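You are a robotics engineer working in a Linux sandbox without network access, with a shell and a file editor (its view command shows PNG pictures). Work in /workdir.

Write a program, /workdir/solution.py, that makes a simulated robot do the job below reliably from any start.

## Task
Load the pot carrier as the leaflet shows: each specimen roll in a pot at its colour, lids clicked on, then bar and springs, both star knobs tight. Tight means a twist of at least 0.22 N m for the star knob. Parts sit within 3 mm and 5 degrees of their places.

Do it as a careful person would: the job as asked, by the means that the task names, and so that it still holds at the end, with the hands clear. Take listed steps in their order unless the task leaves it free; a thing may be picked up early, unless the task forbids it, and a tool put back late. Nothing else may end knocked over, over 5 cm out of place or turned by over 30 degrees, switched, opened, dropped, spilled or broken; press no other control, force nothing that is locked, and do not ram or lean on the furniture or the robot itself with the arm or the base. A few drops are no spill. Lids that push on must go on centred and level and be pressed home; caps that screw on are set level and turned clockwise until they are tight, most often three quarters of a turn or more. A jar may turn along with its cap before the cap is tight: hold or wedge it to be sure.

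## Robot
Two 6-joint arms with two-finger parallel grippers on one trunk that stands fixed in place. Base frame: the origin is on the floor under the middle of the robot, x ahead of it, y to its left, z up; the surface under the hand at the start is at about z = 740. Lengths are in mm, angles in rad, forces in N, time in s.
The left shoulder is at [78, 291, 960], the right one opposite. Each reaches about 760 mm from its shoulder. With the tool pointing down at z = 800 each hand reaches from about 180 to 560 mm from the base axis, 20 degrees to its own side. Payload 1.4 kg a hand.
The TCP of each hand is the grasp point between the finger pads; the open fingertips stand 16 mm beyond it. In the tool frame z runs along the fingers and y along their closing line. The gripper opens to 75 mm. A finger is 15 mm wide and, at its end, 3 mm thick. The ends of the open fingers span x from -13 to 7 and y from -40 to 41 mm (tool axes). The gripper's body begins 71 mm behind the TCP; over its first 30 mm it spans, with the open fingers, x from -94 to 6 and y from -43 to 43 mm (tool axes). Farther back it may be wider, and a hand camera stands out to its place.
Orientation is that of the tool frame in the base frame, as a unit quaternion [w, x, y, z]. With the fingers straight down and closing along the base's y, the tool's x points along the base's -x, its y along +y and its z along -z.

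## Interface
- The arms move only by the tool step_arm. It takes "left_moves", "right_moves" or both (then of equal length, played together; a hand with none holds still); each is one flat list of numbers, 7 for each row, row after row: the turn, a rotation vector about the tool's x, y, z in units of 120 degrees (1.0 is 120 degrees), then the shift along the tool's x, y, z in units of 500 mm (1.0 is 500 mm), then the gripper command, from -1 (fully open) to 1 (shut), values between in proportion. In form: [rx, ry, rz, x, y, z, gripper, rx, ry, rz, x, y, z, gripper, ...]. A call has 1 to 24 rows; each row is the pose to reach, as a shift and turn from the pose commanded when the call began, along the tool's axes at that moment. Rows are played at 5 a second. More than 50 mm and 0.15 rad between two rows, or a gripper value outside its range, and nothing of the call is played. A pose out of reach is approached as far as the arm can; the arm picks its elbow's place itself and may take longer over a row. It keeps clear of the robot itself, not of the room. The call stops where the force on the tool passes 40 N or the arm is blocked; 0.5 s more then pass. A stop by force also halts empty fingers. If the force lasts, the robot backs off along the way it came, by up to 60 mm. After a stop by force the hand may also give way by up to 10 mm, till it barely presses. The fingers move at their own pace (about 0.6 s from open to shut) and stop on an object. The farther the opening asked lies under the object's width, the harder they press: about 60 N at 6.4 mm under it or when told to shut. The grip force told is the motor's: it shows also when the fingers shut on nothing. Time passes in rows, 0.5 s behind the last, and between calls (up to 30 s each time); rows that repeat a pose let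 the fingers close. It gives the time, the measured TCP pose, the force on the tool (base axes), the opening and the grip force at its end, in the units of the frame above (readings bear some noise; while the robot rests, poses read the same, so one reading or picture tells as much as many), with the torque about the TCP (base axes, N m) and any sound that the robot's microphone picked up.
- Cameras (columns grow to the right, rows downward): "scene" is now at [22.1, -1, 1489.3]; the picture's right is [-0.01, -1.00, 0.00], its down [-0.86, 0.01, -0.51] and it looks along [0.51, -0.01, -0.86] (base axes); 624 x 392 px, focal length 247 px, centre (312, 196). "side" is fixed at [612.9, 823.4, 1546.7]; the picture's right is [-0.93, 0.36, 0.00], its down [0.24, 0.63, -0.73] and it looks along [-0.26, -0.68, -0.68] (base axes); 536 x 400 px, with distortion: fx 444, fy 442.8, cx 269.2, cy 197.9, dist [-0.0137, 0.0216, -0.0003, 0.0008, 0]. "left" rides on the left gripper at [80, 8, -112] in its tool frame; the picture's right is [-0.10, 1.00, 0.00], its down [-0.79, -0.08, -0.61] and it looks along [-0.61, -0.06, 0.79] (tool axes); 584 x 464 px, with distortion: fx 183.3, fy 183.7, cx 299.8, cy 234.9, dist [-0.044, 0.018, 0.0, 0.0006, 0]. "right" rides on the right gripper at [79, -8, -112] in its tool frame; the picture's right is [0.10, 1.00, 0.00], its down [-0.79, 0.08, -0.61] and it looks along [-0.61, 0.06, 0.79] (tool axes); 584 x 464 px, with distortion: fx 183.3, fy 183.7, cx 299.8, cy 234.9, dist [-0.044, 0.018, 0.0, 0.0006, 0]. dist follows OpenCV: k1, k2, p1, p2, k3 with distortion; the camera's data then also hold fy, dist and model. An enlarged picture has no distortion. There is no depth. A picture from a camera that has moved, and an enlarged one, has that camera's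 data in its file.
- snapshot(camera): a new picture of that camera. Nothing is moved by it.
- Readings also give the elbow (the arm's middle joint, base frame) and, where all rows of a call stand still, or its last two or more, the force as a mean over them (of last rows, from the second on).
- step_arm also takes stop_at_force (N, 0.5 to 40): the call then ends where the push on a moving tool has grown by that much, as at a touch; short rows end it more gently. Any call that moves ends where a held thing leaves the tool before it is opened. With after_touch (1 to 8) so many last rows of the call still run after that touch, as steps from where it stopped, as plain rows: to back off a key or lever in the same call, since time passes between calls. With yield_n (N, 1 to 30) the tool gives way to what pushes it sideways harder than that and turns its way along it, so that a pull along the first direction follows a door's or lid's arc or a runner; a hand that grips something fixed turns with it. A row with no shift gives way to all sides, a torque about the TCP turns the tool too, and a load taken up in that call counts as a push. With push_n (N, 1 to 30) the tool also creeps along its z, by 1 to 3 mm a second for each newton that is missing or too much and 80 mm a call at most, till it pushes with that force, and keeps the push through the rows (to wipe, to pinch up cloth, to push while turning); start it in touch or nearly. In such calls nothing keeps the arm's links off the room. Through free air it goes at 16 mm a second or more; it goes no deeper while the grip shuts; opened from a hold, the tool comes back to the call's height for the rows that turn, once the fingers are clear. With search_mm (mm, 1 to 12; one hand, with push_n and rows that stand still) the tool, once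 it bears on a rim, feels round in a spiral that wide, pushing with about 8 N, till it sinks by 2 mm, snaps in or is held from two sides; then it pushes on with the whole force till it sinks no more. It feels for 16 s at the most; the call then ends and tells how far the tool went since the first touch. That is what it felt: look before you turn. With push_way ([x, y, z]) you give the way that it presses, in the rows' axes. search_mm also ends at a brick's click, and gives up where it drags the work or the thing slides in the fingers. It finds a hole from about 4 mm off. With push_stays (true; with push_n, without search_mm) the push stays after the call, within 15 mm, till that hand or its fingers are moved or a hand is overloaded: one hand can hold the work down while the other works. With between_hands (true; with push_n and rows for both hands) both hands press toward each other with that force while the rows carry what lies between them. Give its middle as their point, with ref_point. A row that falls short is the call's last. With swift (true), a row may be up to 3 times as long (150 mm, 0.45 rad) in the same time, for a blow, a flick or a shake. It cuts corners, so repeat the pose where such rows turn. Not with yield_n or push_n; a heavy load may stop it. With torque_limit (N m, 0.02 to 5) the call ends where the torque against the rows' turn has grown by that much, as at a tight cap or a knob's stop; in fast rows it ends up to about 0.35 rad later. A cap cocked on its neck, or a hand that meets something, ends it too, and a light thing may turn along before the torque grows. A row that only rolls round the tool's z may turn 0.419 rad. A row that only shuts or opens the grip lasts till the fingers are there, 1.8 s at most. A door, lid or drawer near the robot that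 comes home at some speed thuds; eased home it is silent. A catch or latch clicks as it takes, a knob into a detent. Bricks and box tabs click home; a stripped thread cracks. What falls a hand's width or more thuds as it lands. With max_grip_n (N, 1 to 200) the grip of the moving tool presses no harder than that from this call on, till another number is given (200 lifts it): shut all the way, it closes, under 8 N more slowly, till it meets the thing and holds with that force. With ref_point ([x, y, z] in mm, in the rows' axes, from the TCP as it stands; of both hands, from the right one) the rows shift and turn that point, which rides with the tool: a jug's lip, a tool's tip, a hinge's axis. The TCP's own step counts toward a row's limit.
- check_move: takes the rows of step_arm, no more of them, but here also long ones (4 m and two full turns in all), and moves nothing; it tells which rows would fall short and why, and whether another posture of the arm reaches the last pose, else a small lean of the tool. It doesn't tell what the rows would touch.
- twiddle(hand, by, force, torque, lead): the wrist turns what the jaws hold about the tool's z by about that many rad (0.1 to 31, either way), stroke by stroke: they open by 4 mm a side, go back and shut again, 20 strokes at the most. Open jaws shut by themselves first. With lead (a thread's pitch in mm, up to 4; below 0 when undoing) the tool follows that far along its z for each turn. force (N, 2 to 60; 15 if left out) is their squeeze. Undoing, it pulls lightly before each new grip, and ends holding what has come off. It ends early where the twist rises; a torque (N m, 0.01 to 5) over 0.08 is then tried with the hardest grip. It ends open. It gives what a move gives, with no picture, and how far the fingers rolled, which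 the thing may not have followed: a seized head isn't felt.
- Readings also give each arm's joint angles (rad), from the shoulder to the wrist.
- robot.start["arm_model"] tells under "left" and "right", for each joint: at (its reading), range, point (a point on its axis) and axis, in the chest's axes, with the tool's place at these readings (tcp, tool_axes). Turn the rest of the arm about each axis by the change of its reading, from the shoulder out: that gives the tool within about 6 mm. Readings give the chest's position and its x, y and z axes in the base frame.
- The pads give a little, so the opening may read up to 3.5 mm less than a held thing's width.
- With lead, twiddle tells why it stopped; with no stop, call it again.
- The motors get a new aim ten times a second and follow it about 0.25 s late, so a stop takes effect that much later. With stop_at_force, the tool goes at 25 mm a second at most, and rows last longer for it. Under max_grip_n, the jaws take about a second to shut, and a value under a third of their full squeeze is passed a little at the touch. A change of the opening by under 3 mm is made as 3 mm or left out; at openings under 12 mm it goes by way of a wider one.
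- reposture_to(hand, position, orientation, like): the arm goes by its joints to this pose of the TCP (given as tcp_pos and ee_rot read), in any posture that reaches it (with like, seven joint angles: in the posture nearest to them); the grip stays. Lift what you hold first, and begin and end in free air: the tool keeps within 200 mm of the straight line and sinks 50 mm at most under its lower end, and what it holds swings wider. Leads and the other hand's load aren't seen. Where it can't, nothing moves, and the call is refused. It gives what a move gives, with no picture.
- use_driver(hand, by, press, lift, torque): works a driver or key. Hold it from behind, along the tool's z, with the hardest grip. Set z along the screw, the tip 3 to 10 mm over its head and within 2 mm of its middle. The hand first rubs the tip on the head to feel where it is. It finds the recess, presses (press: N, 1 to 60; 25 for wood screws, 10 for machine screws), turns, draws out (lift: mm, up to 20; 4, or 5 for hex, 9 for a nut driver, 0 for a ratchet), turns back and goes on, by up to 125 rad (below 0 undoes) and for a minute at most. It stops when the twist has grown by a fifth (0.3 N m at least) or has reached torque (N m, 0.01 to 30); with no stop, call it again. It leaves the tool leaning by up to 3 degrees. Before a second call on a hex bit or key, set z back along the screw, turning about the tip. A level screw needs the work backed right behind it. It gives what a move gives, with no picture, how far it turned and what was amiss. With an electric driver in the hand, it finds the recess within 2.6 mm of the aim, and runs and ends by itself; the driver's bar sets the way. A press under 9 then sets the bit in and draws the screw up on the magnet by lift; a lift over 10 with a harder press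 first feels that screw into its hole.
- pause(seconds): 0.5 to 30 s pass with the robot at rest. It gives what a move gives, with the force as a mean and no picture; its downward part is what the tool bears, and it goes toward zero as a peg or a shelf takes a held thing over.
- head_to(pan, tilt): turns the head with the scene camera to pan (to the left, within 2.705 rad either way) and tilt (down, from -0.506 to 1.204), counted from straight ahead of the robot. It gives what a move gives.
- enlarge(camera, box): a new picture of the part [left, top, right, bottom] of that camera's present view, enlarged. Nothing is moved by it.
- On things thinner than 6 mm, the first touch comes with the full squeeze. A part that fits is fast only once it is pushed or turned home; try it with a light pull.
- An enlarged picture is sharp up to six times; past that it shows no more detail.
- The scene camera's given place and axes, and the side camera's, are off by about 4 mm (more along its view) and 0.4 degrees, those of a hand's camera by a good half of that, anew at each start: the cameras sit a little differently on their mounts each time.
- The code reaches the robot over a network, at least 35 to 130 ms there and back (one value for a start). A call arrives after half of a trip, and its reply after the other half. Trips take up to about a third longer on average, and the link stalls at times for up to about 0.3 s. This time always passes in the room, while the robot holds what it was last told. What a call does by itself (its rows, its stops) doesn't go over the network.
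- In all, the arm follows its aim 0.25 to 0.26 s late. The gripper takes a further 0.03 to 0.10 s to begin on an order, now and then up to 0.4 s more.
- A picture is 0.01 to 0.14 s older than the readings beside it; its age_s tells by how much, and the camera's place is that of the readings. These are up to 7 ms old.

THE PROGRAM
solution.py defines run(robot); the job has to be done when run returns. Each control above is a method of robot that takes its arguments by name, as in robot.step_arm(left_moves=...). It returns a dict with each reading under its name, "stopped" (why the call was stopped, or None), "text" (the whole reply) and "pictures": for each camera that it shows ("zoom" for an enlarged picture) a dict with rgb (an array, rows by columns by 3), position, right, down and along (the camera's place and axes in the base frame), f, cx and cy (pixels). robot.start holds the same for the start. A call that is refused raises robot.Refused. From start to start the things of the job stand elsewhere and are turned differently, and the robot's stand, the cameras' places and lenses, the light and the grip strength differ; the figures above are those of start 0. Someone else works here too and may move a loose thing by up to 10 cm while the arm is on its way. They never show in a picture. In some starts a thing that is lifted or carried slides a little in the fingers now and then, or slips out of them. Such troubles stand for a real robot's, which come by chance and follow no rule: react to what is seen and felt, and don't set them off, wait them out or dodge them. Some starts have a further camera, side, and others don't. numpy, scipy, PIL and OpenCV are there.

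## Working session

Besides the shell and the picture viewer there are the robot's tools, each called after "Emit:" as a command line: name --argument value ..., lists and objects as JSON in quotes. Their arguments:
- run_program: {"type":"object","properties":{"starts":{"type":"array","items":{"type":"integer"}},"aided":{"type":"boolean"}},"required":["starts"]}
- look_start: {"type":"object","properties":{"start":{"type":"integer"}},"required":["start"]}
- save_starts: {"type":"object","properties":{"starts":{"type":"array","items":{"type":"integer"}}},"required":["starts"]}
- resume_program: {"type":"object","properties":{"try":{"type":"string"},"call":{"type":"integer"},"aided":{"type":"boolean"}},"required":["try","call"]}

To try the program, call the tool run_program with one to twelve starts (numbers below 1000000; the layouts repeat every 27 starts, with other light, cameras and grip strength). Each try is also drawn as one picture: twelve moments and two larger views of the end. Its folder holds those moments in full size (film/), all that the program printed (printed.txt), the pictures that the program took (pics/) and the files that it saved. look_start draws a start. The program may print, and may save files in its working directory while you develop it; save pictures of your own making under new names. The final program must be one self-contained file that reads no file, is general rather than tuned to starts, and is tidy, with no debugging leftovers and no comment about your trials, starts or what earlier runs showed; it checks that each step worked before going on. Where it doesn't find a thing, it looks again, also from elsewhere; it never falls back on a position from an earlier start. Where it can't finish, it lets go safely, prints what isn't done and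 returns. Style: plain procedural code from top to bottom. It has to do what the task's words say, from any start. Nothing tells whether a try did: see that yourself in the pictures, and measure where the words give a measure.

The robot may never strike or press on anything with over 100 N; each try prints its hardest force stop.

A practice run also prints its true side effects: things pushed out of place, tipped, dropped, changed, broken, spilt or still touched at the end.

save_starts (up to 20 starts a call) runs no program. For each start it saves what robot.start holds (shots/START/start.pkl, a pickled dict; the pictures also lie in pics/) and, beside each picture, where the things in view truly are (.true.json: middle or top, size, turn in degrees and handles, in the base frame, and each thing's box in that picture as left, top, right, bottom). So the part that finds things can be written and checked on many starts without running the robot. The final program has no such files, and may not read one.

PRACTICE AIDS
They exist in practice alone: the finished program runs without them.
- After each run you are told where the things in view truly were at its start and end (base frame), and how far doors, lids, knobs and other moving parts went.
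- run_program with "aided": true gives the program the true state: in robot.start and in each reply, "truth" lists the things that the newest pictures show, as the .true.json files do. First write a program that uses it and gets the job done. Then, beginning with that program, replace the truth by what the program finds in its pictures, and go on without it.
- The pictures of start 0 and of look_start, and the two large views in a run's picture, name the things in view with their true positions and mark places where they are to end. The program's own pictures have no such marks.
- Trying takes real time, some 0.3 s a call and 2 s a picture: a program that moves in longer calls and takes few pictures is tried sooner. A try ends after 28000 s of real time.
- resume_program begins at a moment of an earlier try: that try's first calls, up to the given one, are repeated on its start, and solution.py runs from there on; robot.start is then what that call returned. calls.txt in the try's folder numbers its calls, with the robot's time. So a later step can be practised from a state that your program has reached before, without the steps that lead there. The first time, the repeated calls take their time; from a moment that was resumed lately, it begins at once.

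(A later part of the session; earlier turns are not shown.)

```bash
cd /workdir && cat src/h_handle.py
```

```text
# ----------------------------------------------------------------------------
# Taking a part, setting it down, pressing and turning it
# ----------------------------------------------------------------------------

ASIDE = np.vstack([np.zeros((2, 3)), circle(1.2, 0, count=6)[[0, 3, 1, 4, 2, 5]], circle(2.3, 0, count=8)[[0, 4, 2, 6, 1, 5, 3, 7]]])
SLIDING = np.array([0.3, 0.05, 0.8, 0, 0.015, 0])  # how a part may shift in the fingers
TIGHT = 0.5  # N m as read, which leaves more than the 0.22 asked for after the joints' friction


def look_at(hand, name, *places):
    """Look at a part, and at further places, from a hand; returns how well the part shows where it is believed to be."""
    radius, height = SIZE[things[name]["kind"]]
    ends = [apply(where(name), [0, 0, z]) for z in (0, height)]
    return look(hand, [*ends, *places], 120 if name == "bar" else radius + 16)[name]


def look_from_head_at(name):
    return look_from_head([middle_of(name)], 190 if name == "bar" else 80)[1][name]


def expect(hand, name):
    """Look at a part, and break off if it has got away; a loose one has to be in sight of the hand or the head."""
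    support = look_at(hand, name)
    if name in loose() and support[0] < 0.25:
        support = look_from_head_at(name)
    if name in loose() and not (shows(support) and support[0] > 0.2):
        lose(name)
    require(name in things and shows(support), f"the {name} is not where it was")


def check_side(hand, name):
    """Break off if a lid lies the other way up than believed; its hollow side shows a dark wall inside the far rim."""
    view = picture(hand, box_around(picture(hand), [middle_of(name)], 45))
    camera = camera_frame(view)[0]
    top = on_bench(middle_of(name), np.arctan2(*(middle_of(name) - camera[:3, 3])[1::-1])) @ shift(z=middle_of(name)[2] + 8 - TABLE)
    arcs = np.array([circle(radius, 0)[np.arange(-7, 8)] for radius in (19.5, 21, 24, 25)])
    light = 1 - sample_at(channel(view, "dark"), to_pixels(view, apply(inverse(camera) @ top, arcs)))
    ratio = np.median(light[:2].sum(0) / light[2:].sum(0))
    if DEBUG: log('   side', round(ratio, 2))
    if (ratio < 0.68) != (tilt_of(name) > 90):
        put(name, None, where(name) @ pose(turn(0, np.pi), SIZE["lid"][1] * UP), ON_TABLE)
        raise RuntimeError(f"the {name} lies the other way up")


def come_over(hand, name, tool_for, opening):
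    """Bring the hand above a pose and then to it, looking at the part each time."""
    use(hand)
    arms[hand]["asked"] = opening
    lowest = apply(tool_for(), hand_points(hand, opening))[:, 2].min()
    travel(hand, lifted(hand, tool_for(), max(TABLE + 100 - lowest, 25)))
    if name in loose():
        unsettle(name, 2)
    expect(hand, name)
    watch_bench()
    slide(hand, tool_for(), 12)
    expect(hand, name)


def take_hold(hand, name):
    """Note that a part now rides in a hand: midway between the pads, and square to them."""
    tool, kind = where(hand), things[name]["kind"]
    across = tool[:3, 1]
    along = unit(np.cross(across, where(name)[:3, 2]))
    axes = np.array([along, across, np.cross(along, across)]).T
    pads = apply(tool, [0, 0, PAD])
    frame = pose(axes, pads + axes @ (axes.T @ (where(name)[:3, 3] - pads) * [1, 0, 1]))
    if not is_raised(name):
        things[name]["home"] = at_rest(kind, frame)
    put(name, hand, inverse(tool) @ frame, [0.6, 0.7 if kind == "knob" else 0.25, 0.6, 0.006, 0.015, 0.008 * (kind == "bar")])
    arms[hand]["load"] = GRIP[kind][3]


def holds(hand, name):
    return abs(arms[hand]["opening"] - 2 * SIZE[things[name]["kind"]][0] + 1.5) < 5


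def open_hand(hand, opening):
    """Stop bearing and pushing, then open."""
    arms[hand]["load"] = 0.0
    drive(hand, [arms[hand]["goal"]], free=False)
    set_grip(hand, opening)


def let_go(hand, name, parent, frame, sigmas):
    """Open the hand and draw it back, and note where the part is left."""
    open_hand(hand, GRIP[things[name]["kind"]][1])
    put(name, parent, inverse(where(parent)) @ frame, sigmas)
    slide(hand, where(hand) @ shift(z=-BACK_OFF))


def pick(hand, name, tool_for):
    """Take a part off the bench; the hold counts as failed until the part has got where it is to go."""
    kind = things[name]["kind"]
    failed_holds.setdefault(name, []).append(tool_for())
    come_over(hand, name, lambda: tool_for() @ shift(z=-BACK_OFF), GRIP[kind][1])
    if kind == "lid" and lies_flat(name):
        check_side(hand, name)
    settle(hand, tool_for() @ shift(z=-(16 if kind == "bar" else BACK_OFF)), 0.7 if kind == "bar" else 2.0)
    slide(hand, tool_for(), free=False)
    require(miss(hand, tool_for()) < 7, f"the fingers did not get round the {name}")
    look_at(hand, name)
    if kind != "bar":
        settle(hand, tool_for(), 1.0)
    set_grip(hand, 0, max_grip_n=GRIP[kind][2])
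    require(holds(hand, name), f"the fingers missed the {name}")
    take_hold(hand, name)
    slide(hand, shift(z=14) @ where(hand), 4)
    require(holds(hand, name), f"the {name} slipped out of the hand")
    if DEBUG: sabotage(hand, name)


def carrying(hand, name, frame):
    """The tool pose that puts the held part at a pose."""
    return frame @ inverse(where(name)) @ where(hand)


def yaw_prices(hand, name, place, rise):
    """Yaws at which a held round part could be stood at a place, and their prices."""
    offsets = np.radians(np.arange(-108, 109, 6))
    yaws = bearing(hand, place) + offsets
    tools = [carrying(hand, name, pose(turn(2, yaw), place + 2 * UP)) for yaw in yaws]
    prices = grip_prices(hand, relief(), tools, GRIP[things[name]["kind"]][1], rise - 2) + 0.25 * offsets**2
    if DEBUG: log('   yaw', round(np.degrees(offsets[prices.argmin()])), round(prices.min(), 2))
    require(np.isfinite(prices.min()), f"the {name} cannot be set down as it is held")
    return yaws, prices


def look_at_held(hand, name, place):
    """See how a part lies in the fingers, and the place where it is to go."""
    for spread in (0.5, 4, 8):
        if not holds(hand, name):
            return
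        loosen(name, spread * SLIDING)
        found = shows(look_at(hand, name, place))
        if DEBUG: log('   in hand', spread, found, value(name)[:3], np.degrees(value(name)[3:]))
        if found:
            break
    if name == "bar":
        for x in POST_X:
            look_from_head([apply(where("carrier"), [0.6 * x, -20, 110])], 110)


def line_up(hand, name, frame_for, height):
    """Hold a part at this height over its place, judged by looking at both."""
    for _ in range(3):
        settle(hand, carrying(hand, name, shift(z=height) @ frame_for()))
        look_at_held(hand, name, apply(frame_for(), [0, 0, height]))
        if miss(hand, carrying(hand, name, shift(z=height) @ frame_for())) < 1.5:
            break


def bring_over(hand, name, frame_for, height):
    """Carry a held part to this height over its place."""
    carry(hand, lifted(hand, carrying(hand, name, shift(z=height) @ frame_for()), 12))
    loosen(name, SLIDING)
    look_at_held(hand, name, apply(frame_for(), [0, 0, height]))
    require(holds(hand, name), f"the {name} slipped out of the hand")


def height_over(name, frame):
    """How far a part is above a pose; of the bar, its higher end."""
    ends = block(POST_X if name == "bar" else [0], [0], [0])
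    return np.max(apply(where(name), ends)[:, 2] - apply(frame, ends)[:, 2])


def insert(hand, name, frame_for, rim, push=1.5):
    """Bring a held part over its place and lower it past a rim of this height; where it catches, try a little aside."""
    bring_over(hand, name, frame_for, rim + 4)
    for number, aside in enumerate(ASIDE):
        if number % 4 == 0 or number == 1:
            line_up(hand, name, frame_for, rim + 4)
        tool = shift(*aside) @ carrying(hand, name, frame_for())
        settle(hand, shift(z=rim + 4) @ tool, 0.6)
        if not holds(hand, name):
            return  # it has slipped out right over its place; a look will tell whether it went in
        slide(hand, shift(z=rim - 8) @ tool, 3, free=False)
        if DEBUG: log('   peck', number, rim, (where(name) - frame_for())[:3, 3])
        if height_over(name, frame_for()) < rim - 2.5:
            slide(hand, tool, 4, free=False)
            drive(hand, [arms[hand]["goal"]], free=False, push=push)
            if DEBUG: log('   down', (where(name) - frame_for())[:3, 3])
            if height_over(name, frame_for()) < (2.5 if rim < 10 else 4) or not holds(hand, name):
                return
        slide(hand, shift(z=rim + 4) @ tool, 4, free=False)
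    raise RuntimeError(f"the {name} does not go in")


def set_down(hand, name, frame):
    """Put a held part down on the bench in a pose."""
    bring_over(hand, name, lambda: frame, 6)
    settle(hand, carrying(hand, name, shift(z=6) @ frame), 1.5)
    slide(hand, carrying(hand, name, shift(z=-1) @ frame), 3, free=False)
    drive(hand, [arms[hand]["goal"]], free=False, push=1)
    let_go(hand, name, None, at_rest(things[name]["kind"], where(name)), np.zeros(6))
    unsettle(name, 2)
    expect(hand, name)


def press_home(hand, snaps):
    """Push down harder and harder, unless the hand slides off; returns whether more than this number of snaps have been heard."""
    push, start = 0, where(hand)
    while push < 33 and link["snaps"] == snaps and np.linalg.norm((where(hand) - start)[:2, 3]) < 6.5:
        push += 3
        if drive(hand, [arms[hand]["goal"]], free=False, push=push)["stopped"]:
            push = 0
            break
        if DEBUG: log('   push', push, link['reply'][hand + '_wrist_force'], (forward(hand, arms[hand]['q']) - forward(hand, arms[hand]['goal']))[:3, 3])
    for lighter in range(push - 8, -8, -8):
        drive(hand, [arms[hand]["goal"]], free=False, push=max(lighter, 0))
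    return link["snaps"] > snaps


def touch(hand, name, tool):
    """Put the shut fingertips on a part, at a pose given for where the part is now believed to be."""
    offset = tool[:3, 3] - where(name)[:3, 3]
    tool_for = lambda height: pose(tool[:3, :3], where(name)[:3, 3] + offset + height * UP)
    come_over(hand, name, lambda: tool_for(12), 0)
    settle(hand, tool_for(5), 1.2)
    slide(hand, tool_for(-1), 3, free=False)
    drive(hand, [arms[hand]["goal"]], free=False, push=2)


def lift_off(hand):
    """Stop pushing and raise the hand a little."""
    drive(hand, [arms[hand]["goal"]], free=False)
    slide(hand, shift(z=25) @ where(hand))


def drag(name, hand, tool, way):
    """Draw a lid over the bench with the fingertips."""
    failed_holds.setdefault(name, []).append(tool)
    touch(hand, name, tool)
    start = where(hand)
    slide(hand, shift(*way) @ start, 5, free=False, push=2)
    if DEBUG: log('   dragged', (where(hand) - start)[:3, 3], 'tip', apply(start, [0, 0, 16]) - where(name)[:3, 3])
    put(name, None, shift(*0.95 * (where(hand) - start)[:2, 3]) @ where(name), ON_TABLE * 10)
    lift_off(hand)
    expect(hand, name)
    if DEBUG: log('   lid off by', value(name)[:2])
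    failed_holds[name].pop()


def turn_clockwise(hand, tool_at, yaw, last):
    """Turn a gripped knob from one yaw to another, in short steps once it resists; returns whether it is tight."""
    step, twists = 0.12, [0, 0]
    while yaw > last and min(twists[-2:]) < TIGHT:
        yaws = np.linspace(yaw, max(yaw - step, last), int(np.ceil(step / 0.125)) + 1)[1:]
        reply = follow(hand, [tool_at(stage) for stage in yaws], free=False, push=1.5)
        require(not reply["stopped"], "the hand was stopped while turning a knob")
        yaw, twists = yaws[-1], [*twists, reply[hand + "_moment"][2]]
        step = 0.3 if twists[-1] < 0.17 else 0.07 if twists[-1] < TIGHT else 0.01
    if DEBUG: log('   twists', np.array(twists[2:]), arms[hand]['opening'], exerted(hand))
    return min(twists[-2:]) >= TIGHT
```

```bash
cd /workdir && cat src/i_job.py src/d_search.py
```

```text
# ----------------------------------------------------------------------------
# The job, step by step as on the leaflet; x tells the place along the carrier
# ----------------------------------------------------------------------------

ROLL_RELEASE = 39.0  # height of a roll over the pot's foot when the fingers are near the rim
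MOST_TURNS = 12
TRIES_PER_STEP = 8

loaded = {}  # the part at each (kind, x)
fastened = set()  # the places of lids that have clicked and of knobs that are tight


def effort(name):
    """Price of taking a part where it lies."""
    kind = things[name]["kind"]
    return cheapest(grips_at(relief(name, with_pots=kind == "lid"), kind, where(name), 12)) + len(failed_holds.get(name, []))


def easiest(names):
    """Of several like parts, the one that is easiest to take; one that has fallen over comes last."""
    return min(names, key=lambda name: effort(name) + 50 * (tilt_of(name) > 18))


def fetch(names, goal, rise):
    """Take one of these round parts in a way that suits its goal, moving it first if need be; returns hand and part."""
    name = easiest(names)
    kind = things[name]["kind"]
    for _ in range(6):
        price, hand, grip, stop = plan_carry(name, goal, rise)
        if DEBUG: log('fetch', name, middle_of(name), round(tilt_of(name)), round(price, 2), hand, grip and np.degrees([wrap(grip[0] - bearing(hand, where(name)[:3, 3])), grip[1]]).round(), stop is not None and (stop[:3, 3], stop[:3, 2]))
        limit = effort(name) - 8 * (tilt_of(name) > 90) if np.isfinite(price) else np.inf
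        dragging = kind == "lid" and limit > 2.5 and lies_flat(name) and plan_drag(name, limit + 0.5)
        require(dragging or np.isfinite(price), f"the {name} is out of reach")
        if dragging:
            drag(name, *dragging)
            continue
        pick(hand, name, lambda: grip_pose(kind, where(name), *grip))
        if stop is None:
            return hand, name
        set_down(hand, name, stop)
        failed_holds[name].pop()
    raise RuntimeError(f"the {name} cannot be brought to its place")


def seat(parent, point, yaw):
    """An upright pose at a point of another part."""
    return pose(turn(2, yaw), apply(where(parent), point))


def confirm(hand, name, place):
    """Count a part as loaded once a camera shows it in its place; one that sits askew there is loose again."""
    found = shows(look_at(hand, name))
    if not found:
        park(hand)
        found = shows(look_from_head_at(name))
    if DEBUG: log('placed', name, found, value(name)[:3], np.degrees(value(name)[3:]), link['reply']['time_s'])
    if not found:
        put(name, None, shift(z=6) @ where(name), [4, 4, 8, 0.1, 0.1, 0.03])
    require(found, f"the {name} is not in its place")
    loaded[place] = name


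def put_in(names, parent, point, rim, push=1.5):
    """Fetch a round part and lower it past a rim to a point of another; returns the hand, the part and its yaw."""
    hand, name = fetch(names, apply(where(parent), point), rim + 4)
    yaws, prices = yaw_prices(hand, name, apply(where(parent), point), rim + 4)
    insert(hand, name, lambda: seat(parent, point, yaws[prices.argmin()]), rim, push)
    return hand, name, yaws[prices.argmin()]


def draw_out_lids():
    """Draw nearer the far lids to which the arm has to reach across the rings, before pots stand in those."""
    rings = apply(where("carrier"), block(RING_X, [0], [0]))
    for name in loose("lid"):
        place = middle_of(name)
        way = np.linspace(shoulder(nearer_hand(place)), place, 50)
        if np.linalg.norm((way[:, None] - rings)[..., :2], axis=-1).min() < 55 and len(failed_holds.get(name, [])) < 3:
            dragging = effort(name) > 2.5 and lies_flat(name) and plan_drag(name, effort(name))
            if dragging:
                drag(name, *dragging)


def load_pot(x):
    draw_out_lids()
    point = [x, 0, PLATE_TOP]
    hand, name, yaw = put_in(loose("pot"), "carrier", point, RING_TOP - PLATE_TOP)
    let_go(hand, name, "carrier", seat("carrier", point, yaw), ON_TABLE * 0.6)
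    confirm(hand, name, ("pot", x))


def load_roll(x):
    """Lower the roll of the label's colour into a pot until the fingers are at its rim, let it settle, and look into the pot."""
    pot, colour = loaded["pot", x], things["carrier"]["colours"][RING_X.index(x)]
    hand, name, yaw = put_in([colour + " roll"], pot, [0, 0, ROLL_RELEASE], SIZE["pot"][1] - ROLL_RELEASE, push=0)
    let_go(hand, name, pot, seat(pot, [0, 0, ROLL_SEAT], yaw), ON_TABLE * 2)
    things[name]["shapes"] = []
    park(hand)
    view = look_from_head([apply(where(pot), [0, 0, 70])], 110)[0]
    mouth = apply(where(pot), np.vstack([circle(radius, SIZE["pot"][1]) for radius in (3, 7, 11)]))
    strength, seen = colour_at(view, to_pixels(view, apply(inverse(camera_frame(view)[0]), mouth)))
    if DEBUG: log('placed', name, seen, round(float(strength), 2), link['reply']['time_s'])
    if seen != colour or strength < 0.03:
        lose(name)
    require(name in things, f"the {name} is not in its pot")
    loaded["roll", x] = name


def load_lid(x):
    pot, point = loaded["pot", x], [0, 0, LID_SEAT + 2]
    snaps = link["snaps"]
    hand, name, yaw = put_in(loose("lid"), pot, point, SIZE["pot"][1] - point[2])
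    clicked = holds(hand, name) and press_home(hand, snaps)
    aside = np.linalg.norm((where(name) - where(pot))[:2, 3])
    require(clicked or aside < 4 or not holds(hand, name), f"the {name} slides off its pot")
    let_go(hand, name, pot, seat(pot, [0, 0, LID_SEAT], yaw), [0.5, 0.5, 2, 0.02, 0.02, 0])
    things[pot]["shapes"] = things[pot]["shapes"][-1:]
    if clicked:
        loaded["lid", x] = name
        fastened.add(("lid", x))
    else:
        confirm(hand, name, ("lid", x))
    if DEBUG: clicked and log('placed', name, 'clicked', link['reply']['time_s'])


def press_lid(x):
    """Press a lid that lies on its pot with the shut fingertips, in the posture that spares the wrist most."""
    name = loaded["lid", x]
    options = touch_options(relief(name), apply(where(name), [0, 0, SIZE["lid"][1]]))
    require(options, f"the {name} is out of reach")
    _, hand, tool = min(options, key=lambda option: option[0] + 20 * np.abs(levers(option[1], joints_for(*option[1:]))[3:5, 2]).max())
    snaps = link["snaps"]
    touch(hand, name, tool)
    if press_home(hand, snaps):
        fastened.add(("lid", x))
    lift_off(hand)
    require(("lid", x) in fastened, f"the {name} does not click")


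def load_bar(x):
    """Thread the bar onto the tips of the posts, then lower it in a light grip, in which it can square itself."""
    hand, flip, lean, cant = plan_bar()
    threaded = lambda: over_posts(POST_TOP - 10, cant, flip)
    pick(hand, "bar", lambda: bar_grip(flip, lean))
    insert(hand, "bar", threaded, 10)
    look_at_held(hand, "bar", threaded()[:3, 3])
    if holds(hand, "bar"):
        require(height_over("bar", threaded()) < 6, "the bar has not caught both posts")
        set_grip(hand, 0, max_grip_n=14)
        slide(hand, carrying(hand, "bar", over_posts(BAR_SEAT, max(cant - 0.04, 0), flip)), 3, free=False)
        drive(hand, [arms[hand]["goal"]], free=False, push=2)
        if DEBUG: log('   bar down', height_over("bar", over_posts(BAR_SEAT, 0, flip)), arms[hand]['opening'], link['reply'][hand + '_wrist_force'])
    let_go(hand, "bar", "carrier", over_posts(BAR_SEAT, 0, 0), [0.6, 0.6, 1, 0.01, 0.003, 0.003])
    confirm(hand, "bar", ("bar", x))


def load_spring(x):
    point = [x, 0, SPRING_SEAT]
    hand, name, yaw = put_in(loose("spring"), "carrier", point, POST_TOP - SPRING_SEAT)
    let_go(hand, name, "carrier", seat("carrier", point, yaw), [1, 1, 1, 0, 0, 0])
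    confirm(hand, name, ("spring", x))


def load_knob(x):
    """Set a knob on its post and start it on the thread."""
    point, rim = [x, 0, THREAD_START], POST_TOP - THREAD_START
    hand, name = fetch(loose("knob"), apply(where("carrier"), point), rim + 4)
    yaws, prices = yaw_prices(hand, name, apply(where("carrier"), point), rim + 4)
    last, first = yaws[easy_run(prices, prices.min() + 1.2)[0]], yaws[easy_run(prices, prices.min() + 0.3)[1]]
    insert(hand, name, lambda: seat("carrier", point, first), rim)
    if holds(hand, name):
        turn_clockwise(hand, lambda yaw: carrying(hand, name, seat("carrier", point, yaw)), first, last)
    let_go(hand, name, "carrier", seat("carrier", point, 0), [0.4, 0.4, 2, 0, 0, 0])
    confirm(hand, name, ("knob", x))


def tighten_knob(x):
    """Turn a knob down stroke by stroke, until it resists and has come down on its spring."""
    name = loaded["knob", x]
    hand, lean, last, first = plan_strokes(name)
    tool_at = lambda yaw: pinch(where(name)[:3, 3] + GRIP["knob"][0] * UP, yaw, lean)
    come_over(hand, name, lambda: tool_at(first) @ shift(z=-BACK_OFF), GRIP["knob"][1])
    tight = False
    for _ in range(int(MOST_TURNS * 2 * np.pi / max(first - last, 0.5))):
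        settle(hand, tool_at(first), 1.0)
        set_grip(hand, 0, max_grip_n=GRIP["knob"][2])
        require(holds(hand, name), f"the fingers missed the {name}")
        tight = turn_clockwise(hand, tool_at, first, last)
        if DEBUG: tight and overtighten(hand, tool_at, last, x)
        open_hand(hand, GRIP["knob"][1])
        if tight:
            break
        follow(hand, [tool_at(yaw) for yaw in np.linspace(last, first, int((first - last) / 0.12) + 2)])
        loosen(name, [0.1, 0.1, 0.6, 0, 0, 0])
        look_at(hand, name)
        if DEBUG: log('   knob height', round(where(name)[2, 3] - TABLE, 2))
    slide(hand, where(hand) @ shift(z=-BACK_OFF))
    loosen(name, [0.1, 0.1, 0.6, 0, 0, 0])
    look_at(hand, name)
    if DEBUG: log('tightened', name, tight, round(where(name)[2, 3] - TABLE, 2), link['reply']['time_s'])
    require(tight and where(name)[2, 3] - TABLE < KNOB_SEAT + 2.5, f"the {name} does not come down tight")
    fastened.add(("knob", x))


def steps_left():
    """What remains to be done, in order: the function for each step, its place and what it is about."""
    steps = []
    for kind, places, load, fasten in (("pot", RING_X[::-1], load_pot, None), ("roll", RING_X, load_roll, None),
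                                       ("lid", RING_X, load_lid, press_lid), ("bar", [0], load_bar, None),
                                       ("spring", POST_X, load_spring, None), ("knob", POST_X, load_knob, tighten_knob)):
        for number, x in enumerate(places, 1):
            if (kind, x) not in loaded:
                steps.append((load, x, f"{kind} {number} of {len(places)} is not loaded"))
            if fasten and (kind, x) not in fastened:
                steps.append((fasten, x, f"{kind} {number} of {len(places)} is not fastened"))
    return steps


def free_hands():
    """Put back what a hand still carries, note what it has lost, and let go of anything else."""
    for hand in SIDE:
        for name in [name for name in PARTS if name in things and things[name]["parent"] == hand]:
            if holds(hand, name):
                lift_off(hand)
                set_down(hand, name, things[name]["home"])
            else:
                arms[hand]["load"] = 0.0
                lose(name)
        if arms[hand]["asked"] == 0 and arms[hand]["opening"] > 5:
            open_hand(hand, min(arms[hand]["opening"] + 14, WIDEST))
            slide(hand, where(hand) @ shift(z=-BACK_OFF))


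def report():
    """Look at the carrier a last time, and say what is not done."""
    undone = [step[2] for step in steps_left()]
    if not undone:
        support = look_from_head([apply(where("carrier"), [0, 0, 80])], 200)[1]
        undone = [f"the {name} does not show in its place" for name in loaded.values() if not shows(support[name])]
    if DEBUG: undone = undone[:2]
    print("Not done: " + "; ".join(undone) if undone else "The carrier is loaded.")


def run(robot):
    for memory in (room, failed_holds, last_seen, loaded, fastened):
        memory.clear()
    connect(robot)
    if DEBUG: resume(robot)
    mishaps, unsure = [], True
    while steps_left() and mishaps.count(steps_left()[0]) < TRIES_PER_STEP:
        step, x, _ = steps_left()[0]
        try:
            if unsure:
                free_hands()
                survey()
                unsure = False
            step(x)
            if DEBUG: checkpoint(step.__name__ + str(int(x)))
            if DEBUG: STOP_AFTER == step.__name__ + str(int(x)) and mishaps.extend([steps_left()[0]] * 99)
        except (RuntimeError, robot.Refused) as trouble:
            print("Mishap:", trouble)
            if DEBUG: log('MISHAP', trouble, link['reply']['time_s'], COUNT)
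            mishaps.append(steps_left()[0])
            unsure = True
    try:
        free_hands()
        for hand in SIDE:
            park(hand)
    except (RuntimeError, robot.Refused) as trouble:
        print("Could not clear the hands:", trouble)
    report()
# ----------------------------------------------------------------------------
# Searching the bench for parts whose place is not known
# ----------------------------------------------------------------------------

CELL = 3.0
BENCH = np.stack(np.meshgrid(np.arange(0, 1050, CELL), np.arange(-810, 930, CELL), indexing="ij"), -1)
SPOT = {"pot": (20, 79), "lid": (27, 10), "roll": (17, 35), "spring": (9, 10), "knob": (17, 20)}  # radius, height
FILL = {"pot": 0.55, "lid": 0.3, "roll": 0.15, "spring": 0.1, "knob": 0.5}  # least strength of the channel inside the outline
PROOF = {"carrier": 0.87, "bar": 0.7, "pot": 0.8, "lid": 0.75, "roll": 0.55, "spring": 0.9, "knob": 0.89}  # least share of it found
BENCH_FRONT = -235.0  # nearer to the robot than this, counted from the carrier, the pictures show the floor

room = {}  # heights of the things on the bench that are not parts of the job


def from_above(views, name, height):
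    """A channel of these pictures, laid out on the bench's grid at a height over it; NaN where none shows it."""
    cells = np.dstack([BENCH, np.full(BENCH.shape[:2], TABLE + height)])
    total, weight = np.zeros(BENCH.shape[:2]), np.zeros(BENCH.shape[:2])
    for view in views:
        local = apply(inverse(camera_frame(view)[0]), cells)
        pixels = to_pixels(view, local)
        sharpness = view["focal"][0] / np.maximum(local[..., 2], 45)
        seen = in_picture(view, pixels) & (local[..., 2] > 45) & (sharpness > 0.2) & (sample_at(robot_mask(view), pixels) == 0)
        total += seen * sharpness**4 * sample_at(channel(view, name), pixels)
        weight += seen * sharpness**4
    return np.where(weight > 0, total / np.maximum(weight, 1e-9), np.nan).astype(np.float32)


def spots(views, name, radius, height, least, near=(0, 0), reach=np.inf):
    """Places within reach of another where a channel shows a patch of about this radius, the clearest first."""
    image = from_above(views, name, height)
    known = np.isfinite(image).astype(np.float32)
    inner, outer = (cv2.GaussianBlur(np.nan_to_num(image), (0, 0), width * radius / CELL)
                    / np.maximum(cv2.GaussianBlur(known, (0, 0), width * radius / CELL), 0.01) for width in (0.55, 1.3))
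    strength = (inner - outer) * known
    peaks = (strength > least) & (strength == cv2.dilate(strength, np.ones((5, 5)))) & (np.linalg.norm(BENCH - near[:2], axis=-1) < reach)
    return BENCH[peaks][np.argsort(-strength[peaks])]


def carrier_guesses(views):
    """Poses and label colours for which three or four coloured patches stand in a row like the labels."""
    patches = [(colour, place) for colour in COLOURS for place in spots(views, colour, 10, PLATE_TOP, 0.03)[:20]]
    guesses = []
    for (_, first), (_, second) in itertools.permutations(patches, 2):
        span, along = np.linalg.norm(second - first), unit(second - first)
        steps = round(span / 72)
        if steps not in (2, 3) or abs(span - 72 * steps) > 9 or along[0] * first[1] - along[1] * first[0] < 0:
            continue
        for start in range(4 - steps):
            slots = (first + second) / 2 + np.outer(np.arange(4) - start - steps / 2, 72 * along)
            nearest = [min((np.linalg.norm(place - slot), colour) for colour, place in patches) for slot in slots]
            colours = [colour if miss < 9 else None for miss, colour in nearest]
            absent = [colour for colour in COLOURS if colour not in colours]
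            if len(absent) == colours.count(None) < 2:
                frame = on_bench(slots.mean(0), np.arctan2(along[1], along[0])) @ shift(y=-LABEL_Y)
                guesses.append((len(absent), frame, [colour or absent[0] for colour in colours]))
    return [guess[1:] for guess in sorted(guesses, key=lambda guess: guess[0])[:12]]


def bar_guesses(views):
    """The poses at which a red strip as long as the bar stands out most."""
    image = np.nan_to_num(from_above(views, "red", 10))
    offsets = np.stack(np.meshgrid(*[np.arange(-68, 69) * CELL] * 2, indexing="ij"), -1)
    best = []
    for yaw in np.radians(np.arange(-180, 0, 2)):
        along, across = np.abs(offsets @ turn(2, yaw)[:2, :2]).transpose(2, 0, 1)
        inside, around = (along < 182) & (across < 14), (along < 200) & (across < 30)
        kernel = (inside / inside.sum() - 0.7 * (around & ~inside) / (around & ~inside).sum()).astype(np.float32)
        strength = cv2.filter2D(np.minimum(image, 0.35), -1, kernel, borderType=cv2.BORDER_CONSTANT)
        best.append((strength.max(), on_bench(BENCH.reshape(-1, 2)[strength.argmax()], yaw)))
    return [(frame, ()) for _, frame in sorted(best, key=lambda entry: -entry[0])[:2]]


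def colour_at(view, pixels):
    """The strength and the name of the colour that shows most at these pixels."""
    return max((np.percentile(sample_at(channel(view, colour), pixels), 70), colour) for colour in COLOURS)


def slide_to_fit(view, name, spread):
    """Slide a part over the bench to where its first outline fits a picture best; returns that fit's score and pose."""
    for line in visible_outlines(view, [name])[:1]:
        if len(line["depth"]) > 0.5 * line["total"]:
            slope = line["slopes"].mean(0)[:2].T
            move, score = best_move(view, line, slope @ slope.T * spread**2)
            inside = (line["pixels"] + line["pixels"].mean(0)) / 2 + move
            score *= min(1.0, 0.55 + 0.5 * len(line["depth"]) / line["total"])
            filling, least = (line["shape"]["channel"], FILL[things[name]["kind"]]) if line["shape"]["sign"] else ("strange", 0.3)
            score *= min(1.0, np.median(sample_at(channel(view, filling), inside)) / least)
            if things[name]["kind"] == "roll":
                outside = line["pixels"] + move + line["normals"] * (3 + 6 * view["focal"][0] / line["depth"].mean())
                score -= 0.5 * np.mean(sample_at(channel(view, "busy"), outside) > 0.22)
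                score *= colour_at(view, inside)[1] in things[name]["colours"]
            return score, shift(*np.linalg.solve(slope, move)) @ where(name)
    return 0.0, where(name)


def mark_strange(view):
    """Give a picture a channel for all that is neither plain bench nor a known part."""
    known, camera = np.zeros(view["size"][::-1], np.uint8), inverse(camera_frame(view)[0])
    for name in things:
        for solid in things[name]["solids"]:
            paint(known, view, apply(camera @ where(name), corners_of(solid, 3)))
    view["channels"]["strange"] = np.clip(np.maximum(channel(view, "busy"), channel(view, "dark")), 0, 0.5) * (known == 0)


def best_views(views, place, count):
    """The pictures that show a place largest and are not hidden there."""
    ranked = []
    for number, view in enumerate(views):
        local = apply(inverse(camera_frame(view)[0]), [place])
        pixels, sharpness = to_pixels(view, local), view["focal"][0] / max(local[0, 2], 45)
        if local[0, 2] > 45 and in_picture(view, pixels).all() and sample_at(robot_mask(view), pixels)[0] == 0:
            ranked.append((sharpness * (1 if in_picture(view, pixels, 35 * sharpness).all() else 0.5), number))
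    return [views[number] for _, number in sorted(ranked, reverse=True)[:count]]


def part_guesses(views, name, near, spread, tilt):
    """The poses at which the outline of a round part at this tilt fits best, with a liking for those near a place."""
    kind, scored = things[name]["kind"], []
    if tilt == 0:
        places = spots(views, things[name]["shapes"][0]["channel"], *SPOT[kind], 0.03, near, 1.7 * spread)[:40]
    else:
        places = spots(views, "strange" if kind == "pot" else things[name]["shapes"][0]["channel"], 1.3 * SIZE[kind][0], SIZE[kind][0], 0.03, near, 1.7 * spread)
        places = [place for place in places if clutter_round(place) < 0.4][:12]
    for place in places:
        for view, yaw in itertools.product(best_views(views, [*place, TABLE + 20], 2), np.radians(range(0, 360, 15) if tilt % 180 else [0])):
            put(name, None, resting(kind, place, yaw, tilt), np.zeros(6))
            if stands_free(name):
                score, frame = slide_to_fit(view, name, 6 if tilt == 0 else 0.5 * SIZE[kind][0])
                scored.append((score - 0.4 * max(np.linalg.norm(place - near[:2]) / spread - 1, 0) - 0.3 * clutter_round(place), frame))
    scored.sort(key=lambda entry: -entry[0])
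    if DEBUG: VERBOSE and log('  guesses', name, tilt, [(round(float(s), 2), f[:2, 3].round().tolist()) for s, f in scored[:8]])
    return [(frame, things[name]["colours"]) for score, frame in scored[:10 if tilt % 180 else 4] if score > (0.3 if tilt else 0.44)]


def try_guess(views, name):
    """Fit a part to the pictures; returns the share of its main outline that is found, and the evidence of all its outlines."""
    shares = np.reshape([fit_view(view, [name])[name] for view in views], (-1, 2))
    evidence = sum((line["good"].sum() - 0.4 * len(line["good"])) / line["total"] for view in views for line in view["lines"])
    return shares.prod(1).sum() / max(shares[:, 0].sum(), 0.6), evidence


def search(views, name, kind, colours=(), near=None):
    """Look for a part in these pictures; it joins the known things if it is found. Near a given place it may have fallen over."""
    for view in views:
        mark_strange(view)
    add_thing(name, kind, np.eye(4), colours)
    if kind not in SPOT:
        guesses = carrier_guesses(views) if kind == "carrier" else bar_guesses(views)
    elif near is None:
        guesses = part_guesses(views, name, where("carrier")[:3, 3], 480, 0)
    else:
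        guesses = [guess for tilt in TILTS[kind] for guess in part_guesses(views, name, near, 220, tilt)]
    before, fits = (belief["mean"].copy(), belief["cov"].copy()), []
    for frame, labels in guesses:
        add_thing(name, kind, frame, labels)
        unsettle(name, 5)
        share, evidence = try_guess(best_views(views, middle_of(name), 3) if kind in SPOT else views, name)
        if DEBUG: VERBOSE and log('  share', name, round(share, 2), round(evidence, 2), where(name)[:3, 3], where(name)[:3, 2])
        if share > PROOF[kind] * (1 if frame[2, 2] > 0.9 else 0.75) and stands_free(name):
            if near is None:
                return True
            fits.append((evidence + 0.2 * (frame[2, 2] > 0.9), things[name], belief["mean"], belief["cov"]))
        belief["mean"], belief["cov"] = before[0].copy(), before[1].copy()
    if fits:
        _, things[name], belief["mean"], belief["cov"] = max(fits, key=lambda fit: fit[0])
    else:
        del things[name]
    return bool(fits)


def refit(views, name, moves, sigmas):
    """Try a part after each of these moves in its own frame, and keep the fit that the pictures bear out best."""
    parent, fits = things[name]["parent"], []
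    before, nominal = (belief["mean"].copy(), belief["cov"].copy()), things[name]["nominal"] @ small_pose(value(name))
    for move in moves:
        put(name, parent, nominal @ move, sigmas)
        share, evidence = try_guess(views, name)
        doubt = np.linalg.norm([*move[:3, 3] / 150, *vector_of(move[:3, :3]) / 2])
        fits.append((evidence / len(views) - doubt, share, things[name]["nominal"] @ small_pose(value(name))))
        belief["mean"], belief["cov"] = before[0].copy(), before[1].copy()
    _, share, best = max(fits, key=lambda fit: fit[0])
    if DEBUG: log('   refit', name, round(float(_), 2), round(float(share), 2), (inverse(nominal) @ best)[:3, 3], np.degrees(vector_of((inverse(nominal) @ best)[:3, :3])), 'stay', round(float(fits[0][0]), 2))
    put(name, parent, best, np.divide(sigmas, 2))
    return share


def stands_free(name):
    """Whether a part is within the arms' range and does not stand inside another."""
    kind = things[name]["kind"]
    place = where(name)[:3, 3] if kind == "carrier" else middle_of(name)
    return (distance_from(nearer_hand(place), place) < 820
            and all(solid_distance(solid, apply(inverse(where(other)), place)) > 0.4 * SIZE[kind][0]
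                    for other in things if other != name for solid in things[other]["solids"]))


def clutter_round(place):
    """The share of the bench round a place that foreign things took up when all the parts were last accounted for."""
    around = np.vstack([circle(radius, 0, *place[:2], count=12)[:, :2] for radius in (15, 45, 75)])
    return np.mean(sample_at(room["foreign"], ((around - BENCH[0, 0]) / CELL)[:, ::-1]) > 0) if "foreign" in room else 0.0


def map_clutter(views):
    """Heights that anything other than the job's parts can have, from where the bench does not look plain; NaN where unseen."""
    image = from_above(views, "busy", 0)
    eye, own = camera_frame(views[0])[0][:3, 3], np.zeros(image.shape, np.uint8)
    for name in things:
        for solid in things[name]["solids"]:
            corners = apply(where(name), corners_of(solid, 9))
            shadow = eye[:2] + (corners[:, :2] - eye[:2]) * (eye[2] - TABLE) / np.maximum(eye[2] - corners[:, 2:], 20)
            cv2.fillConvexPoly(own, cv2.convexHull(((shadow - BENCH[0, 0]) / CELL)[:, ::-1].round().astype(np.int32)), 1)
    depth = (BENCH - where("carrier")[:2, 3]) @ where("carrier")[:2, 1]
    busy = ((np.nan_to_num(image) > 0.33) & (own == 0) & (depth > BENCH_FRONT)).astype(np.uint8)
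    _, labels, stats, _ = cv2.connectedComponentsWithStats(busy)
    solid = ((stats[:, cv2.CC_STAT_AREA] > 30)[labels] & (busy > 0)).astype(np.uint8)
    solid = cv2.morphologyEx(solid, cv2.MORPH_CLOSE, cv2.getStructuringElement(cv2.MORPH_ELLIPSE, (25, 25)))
    solid = cv2.morphologyEx(solid, cv2.MORPH_OPEN, np.ones((4, 4)))
    heights, standing = np.zeros(image.shape, np.float32), solid > 0
    for height in range(10, int(min(251, eye[2] - TABLE - 30)), 10):
        heights[standing] = height
        shadow = eye[:2] + (BENCH - eye[:2]) * (eye[2] - TABLE) / (eye[2] - TABLE - height)
        standing &= sample_at(solid, ((shadow - BENCH[0, 0]) / CELL)[..., ::-1]) > 0
    return np.where(np.isfinite(image) & (np.linalg.norm(BENCH - eye[:2], axis=-1) < 1.5 * (eye[2] - TABLE)), heights, np.nan)
```

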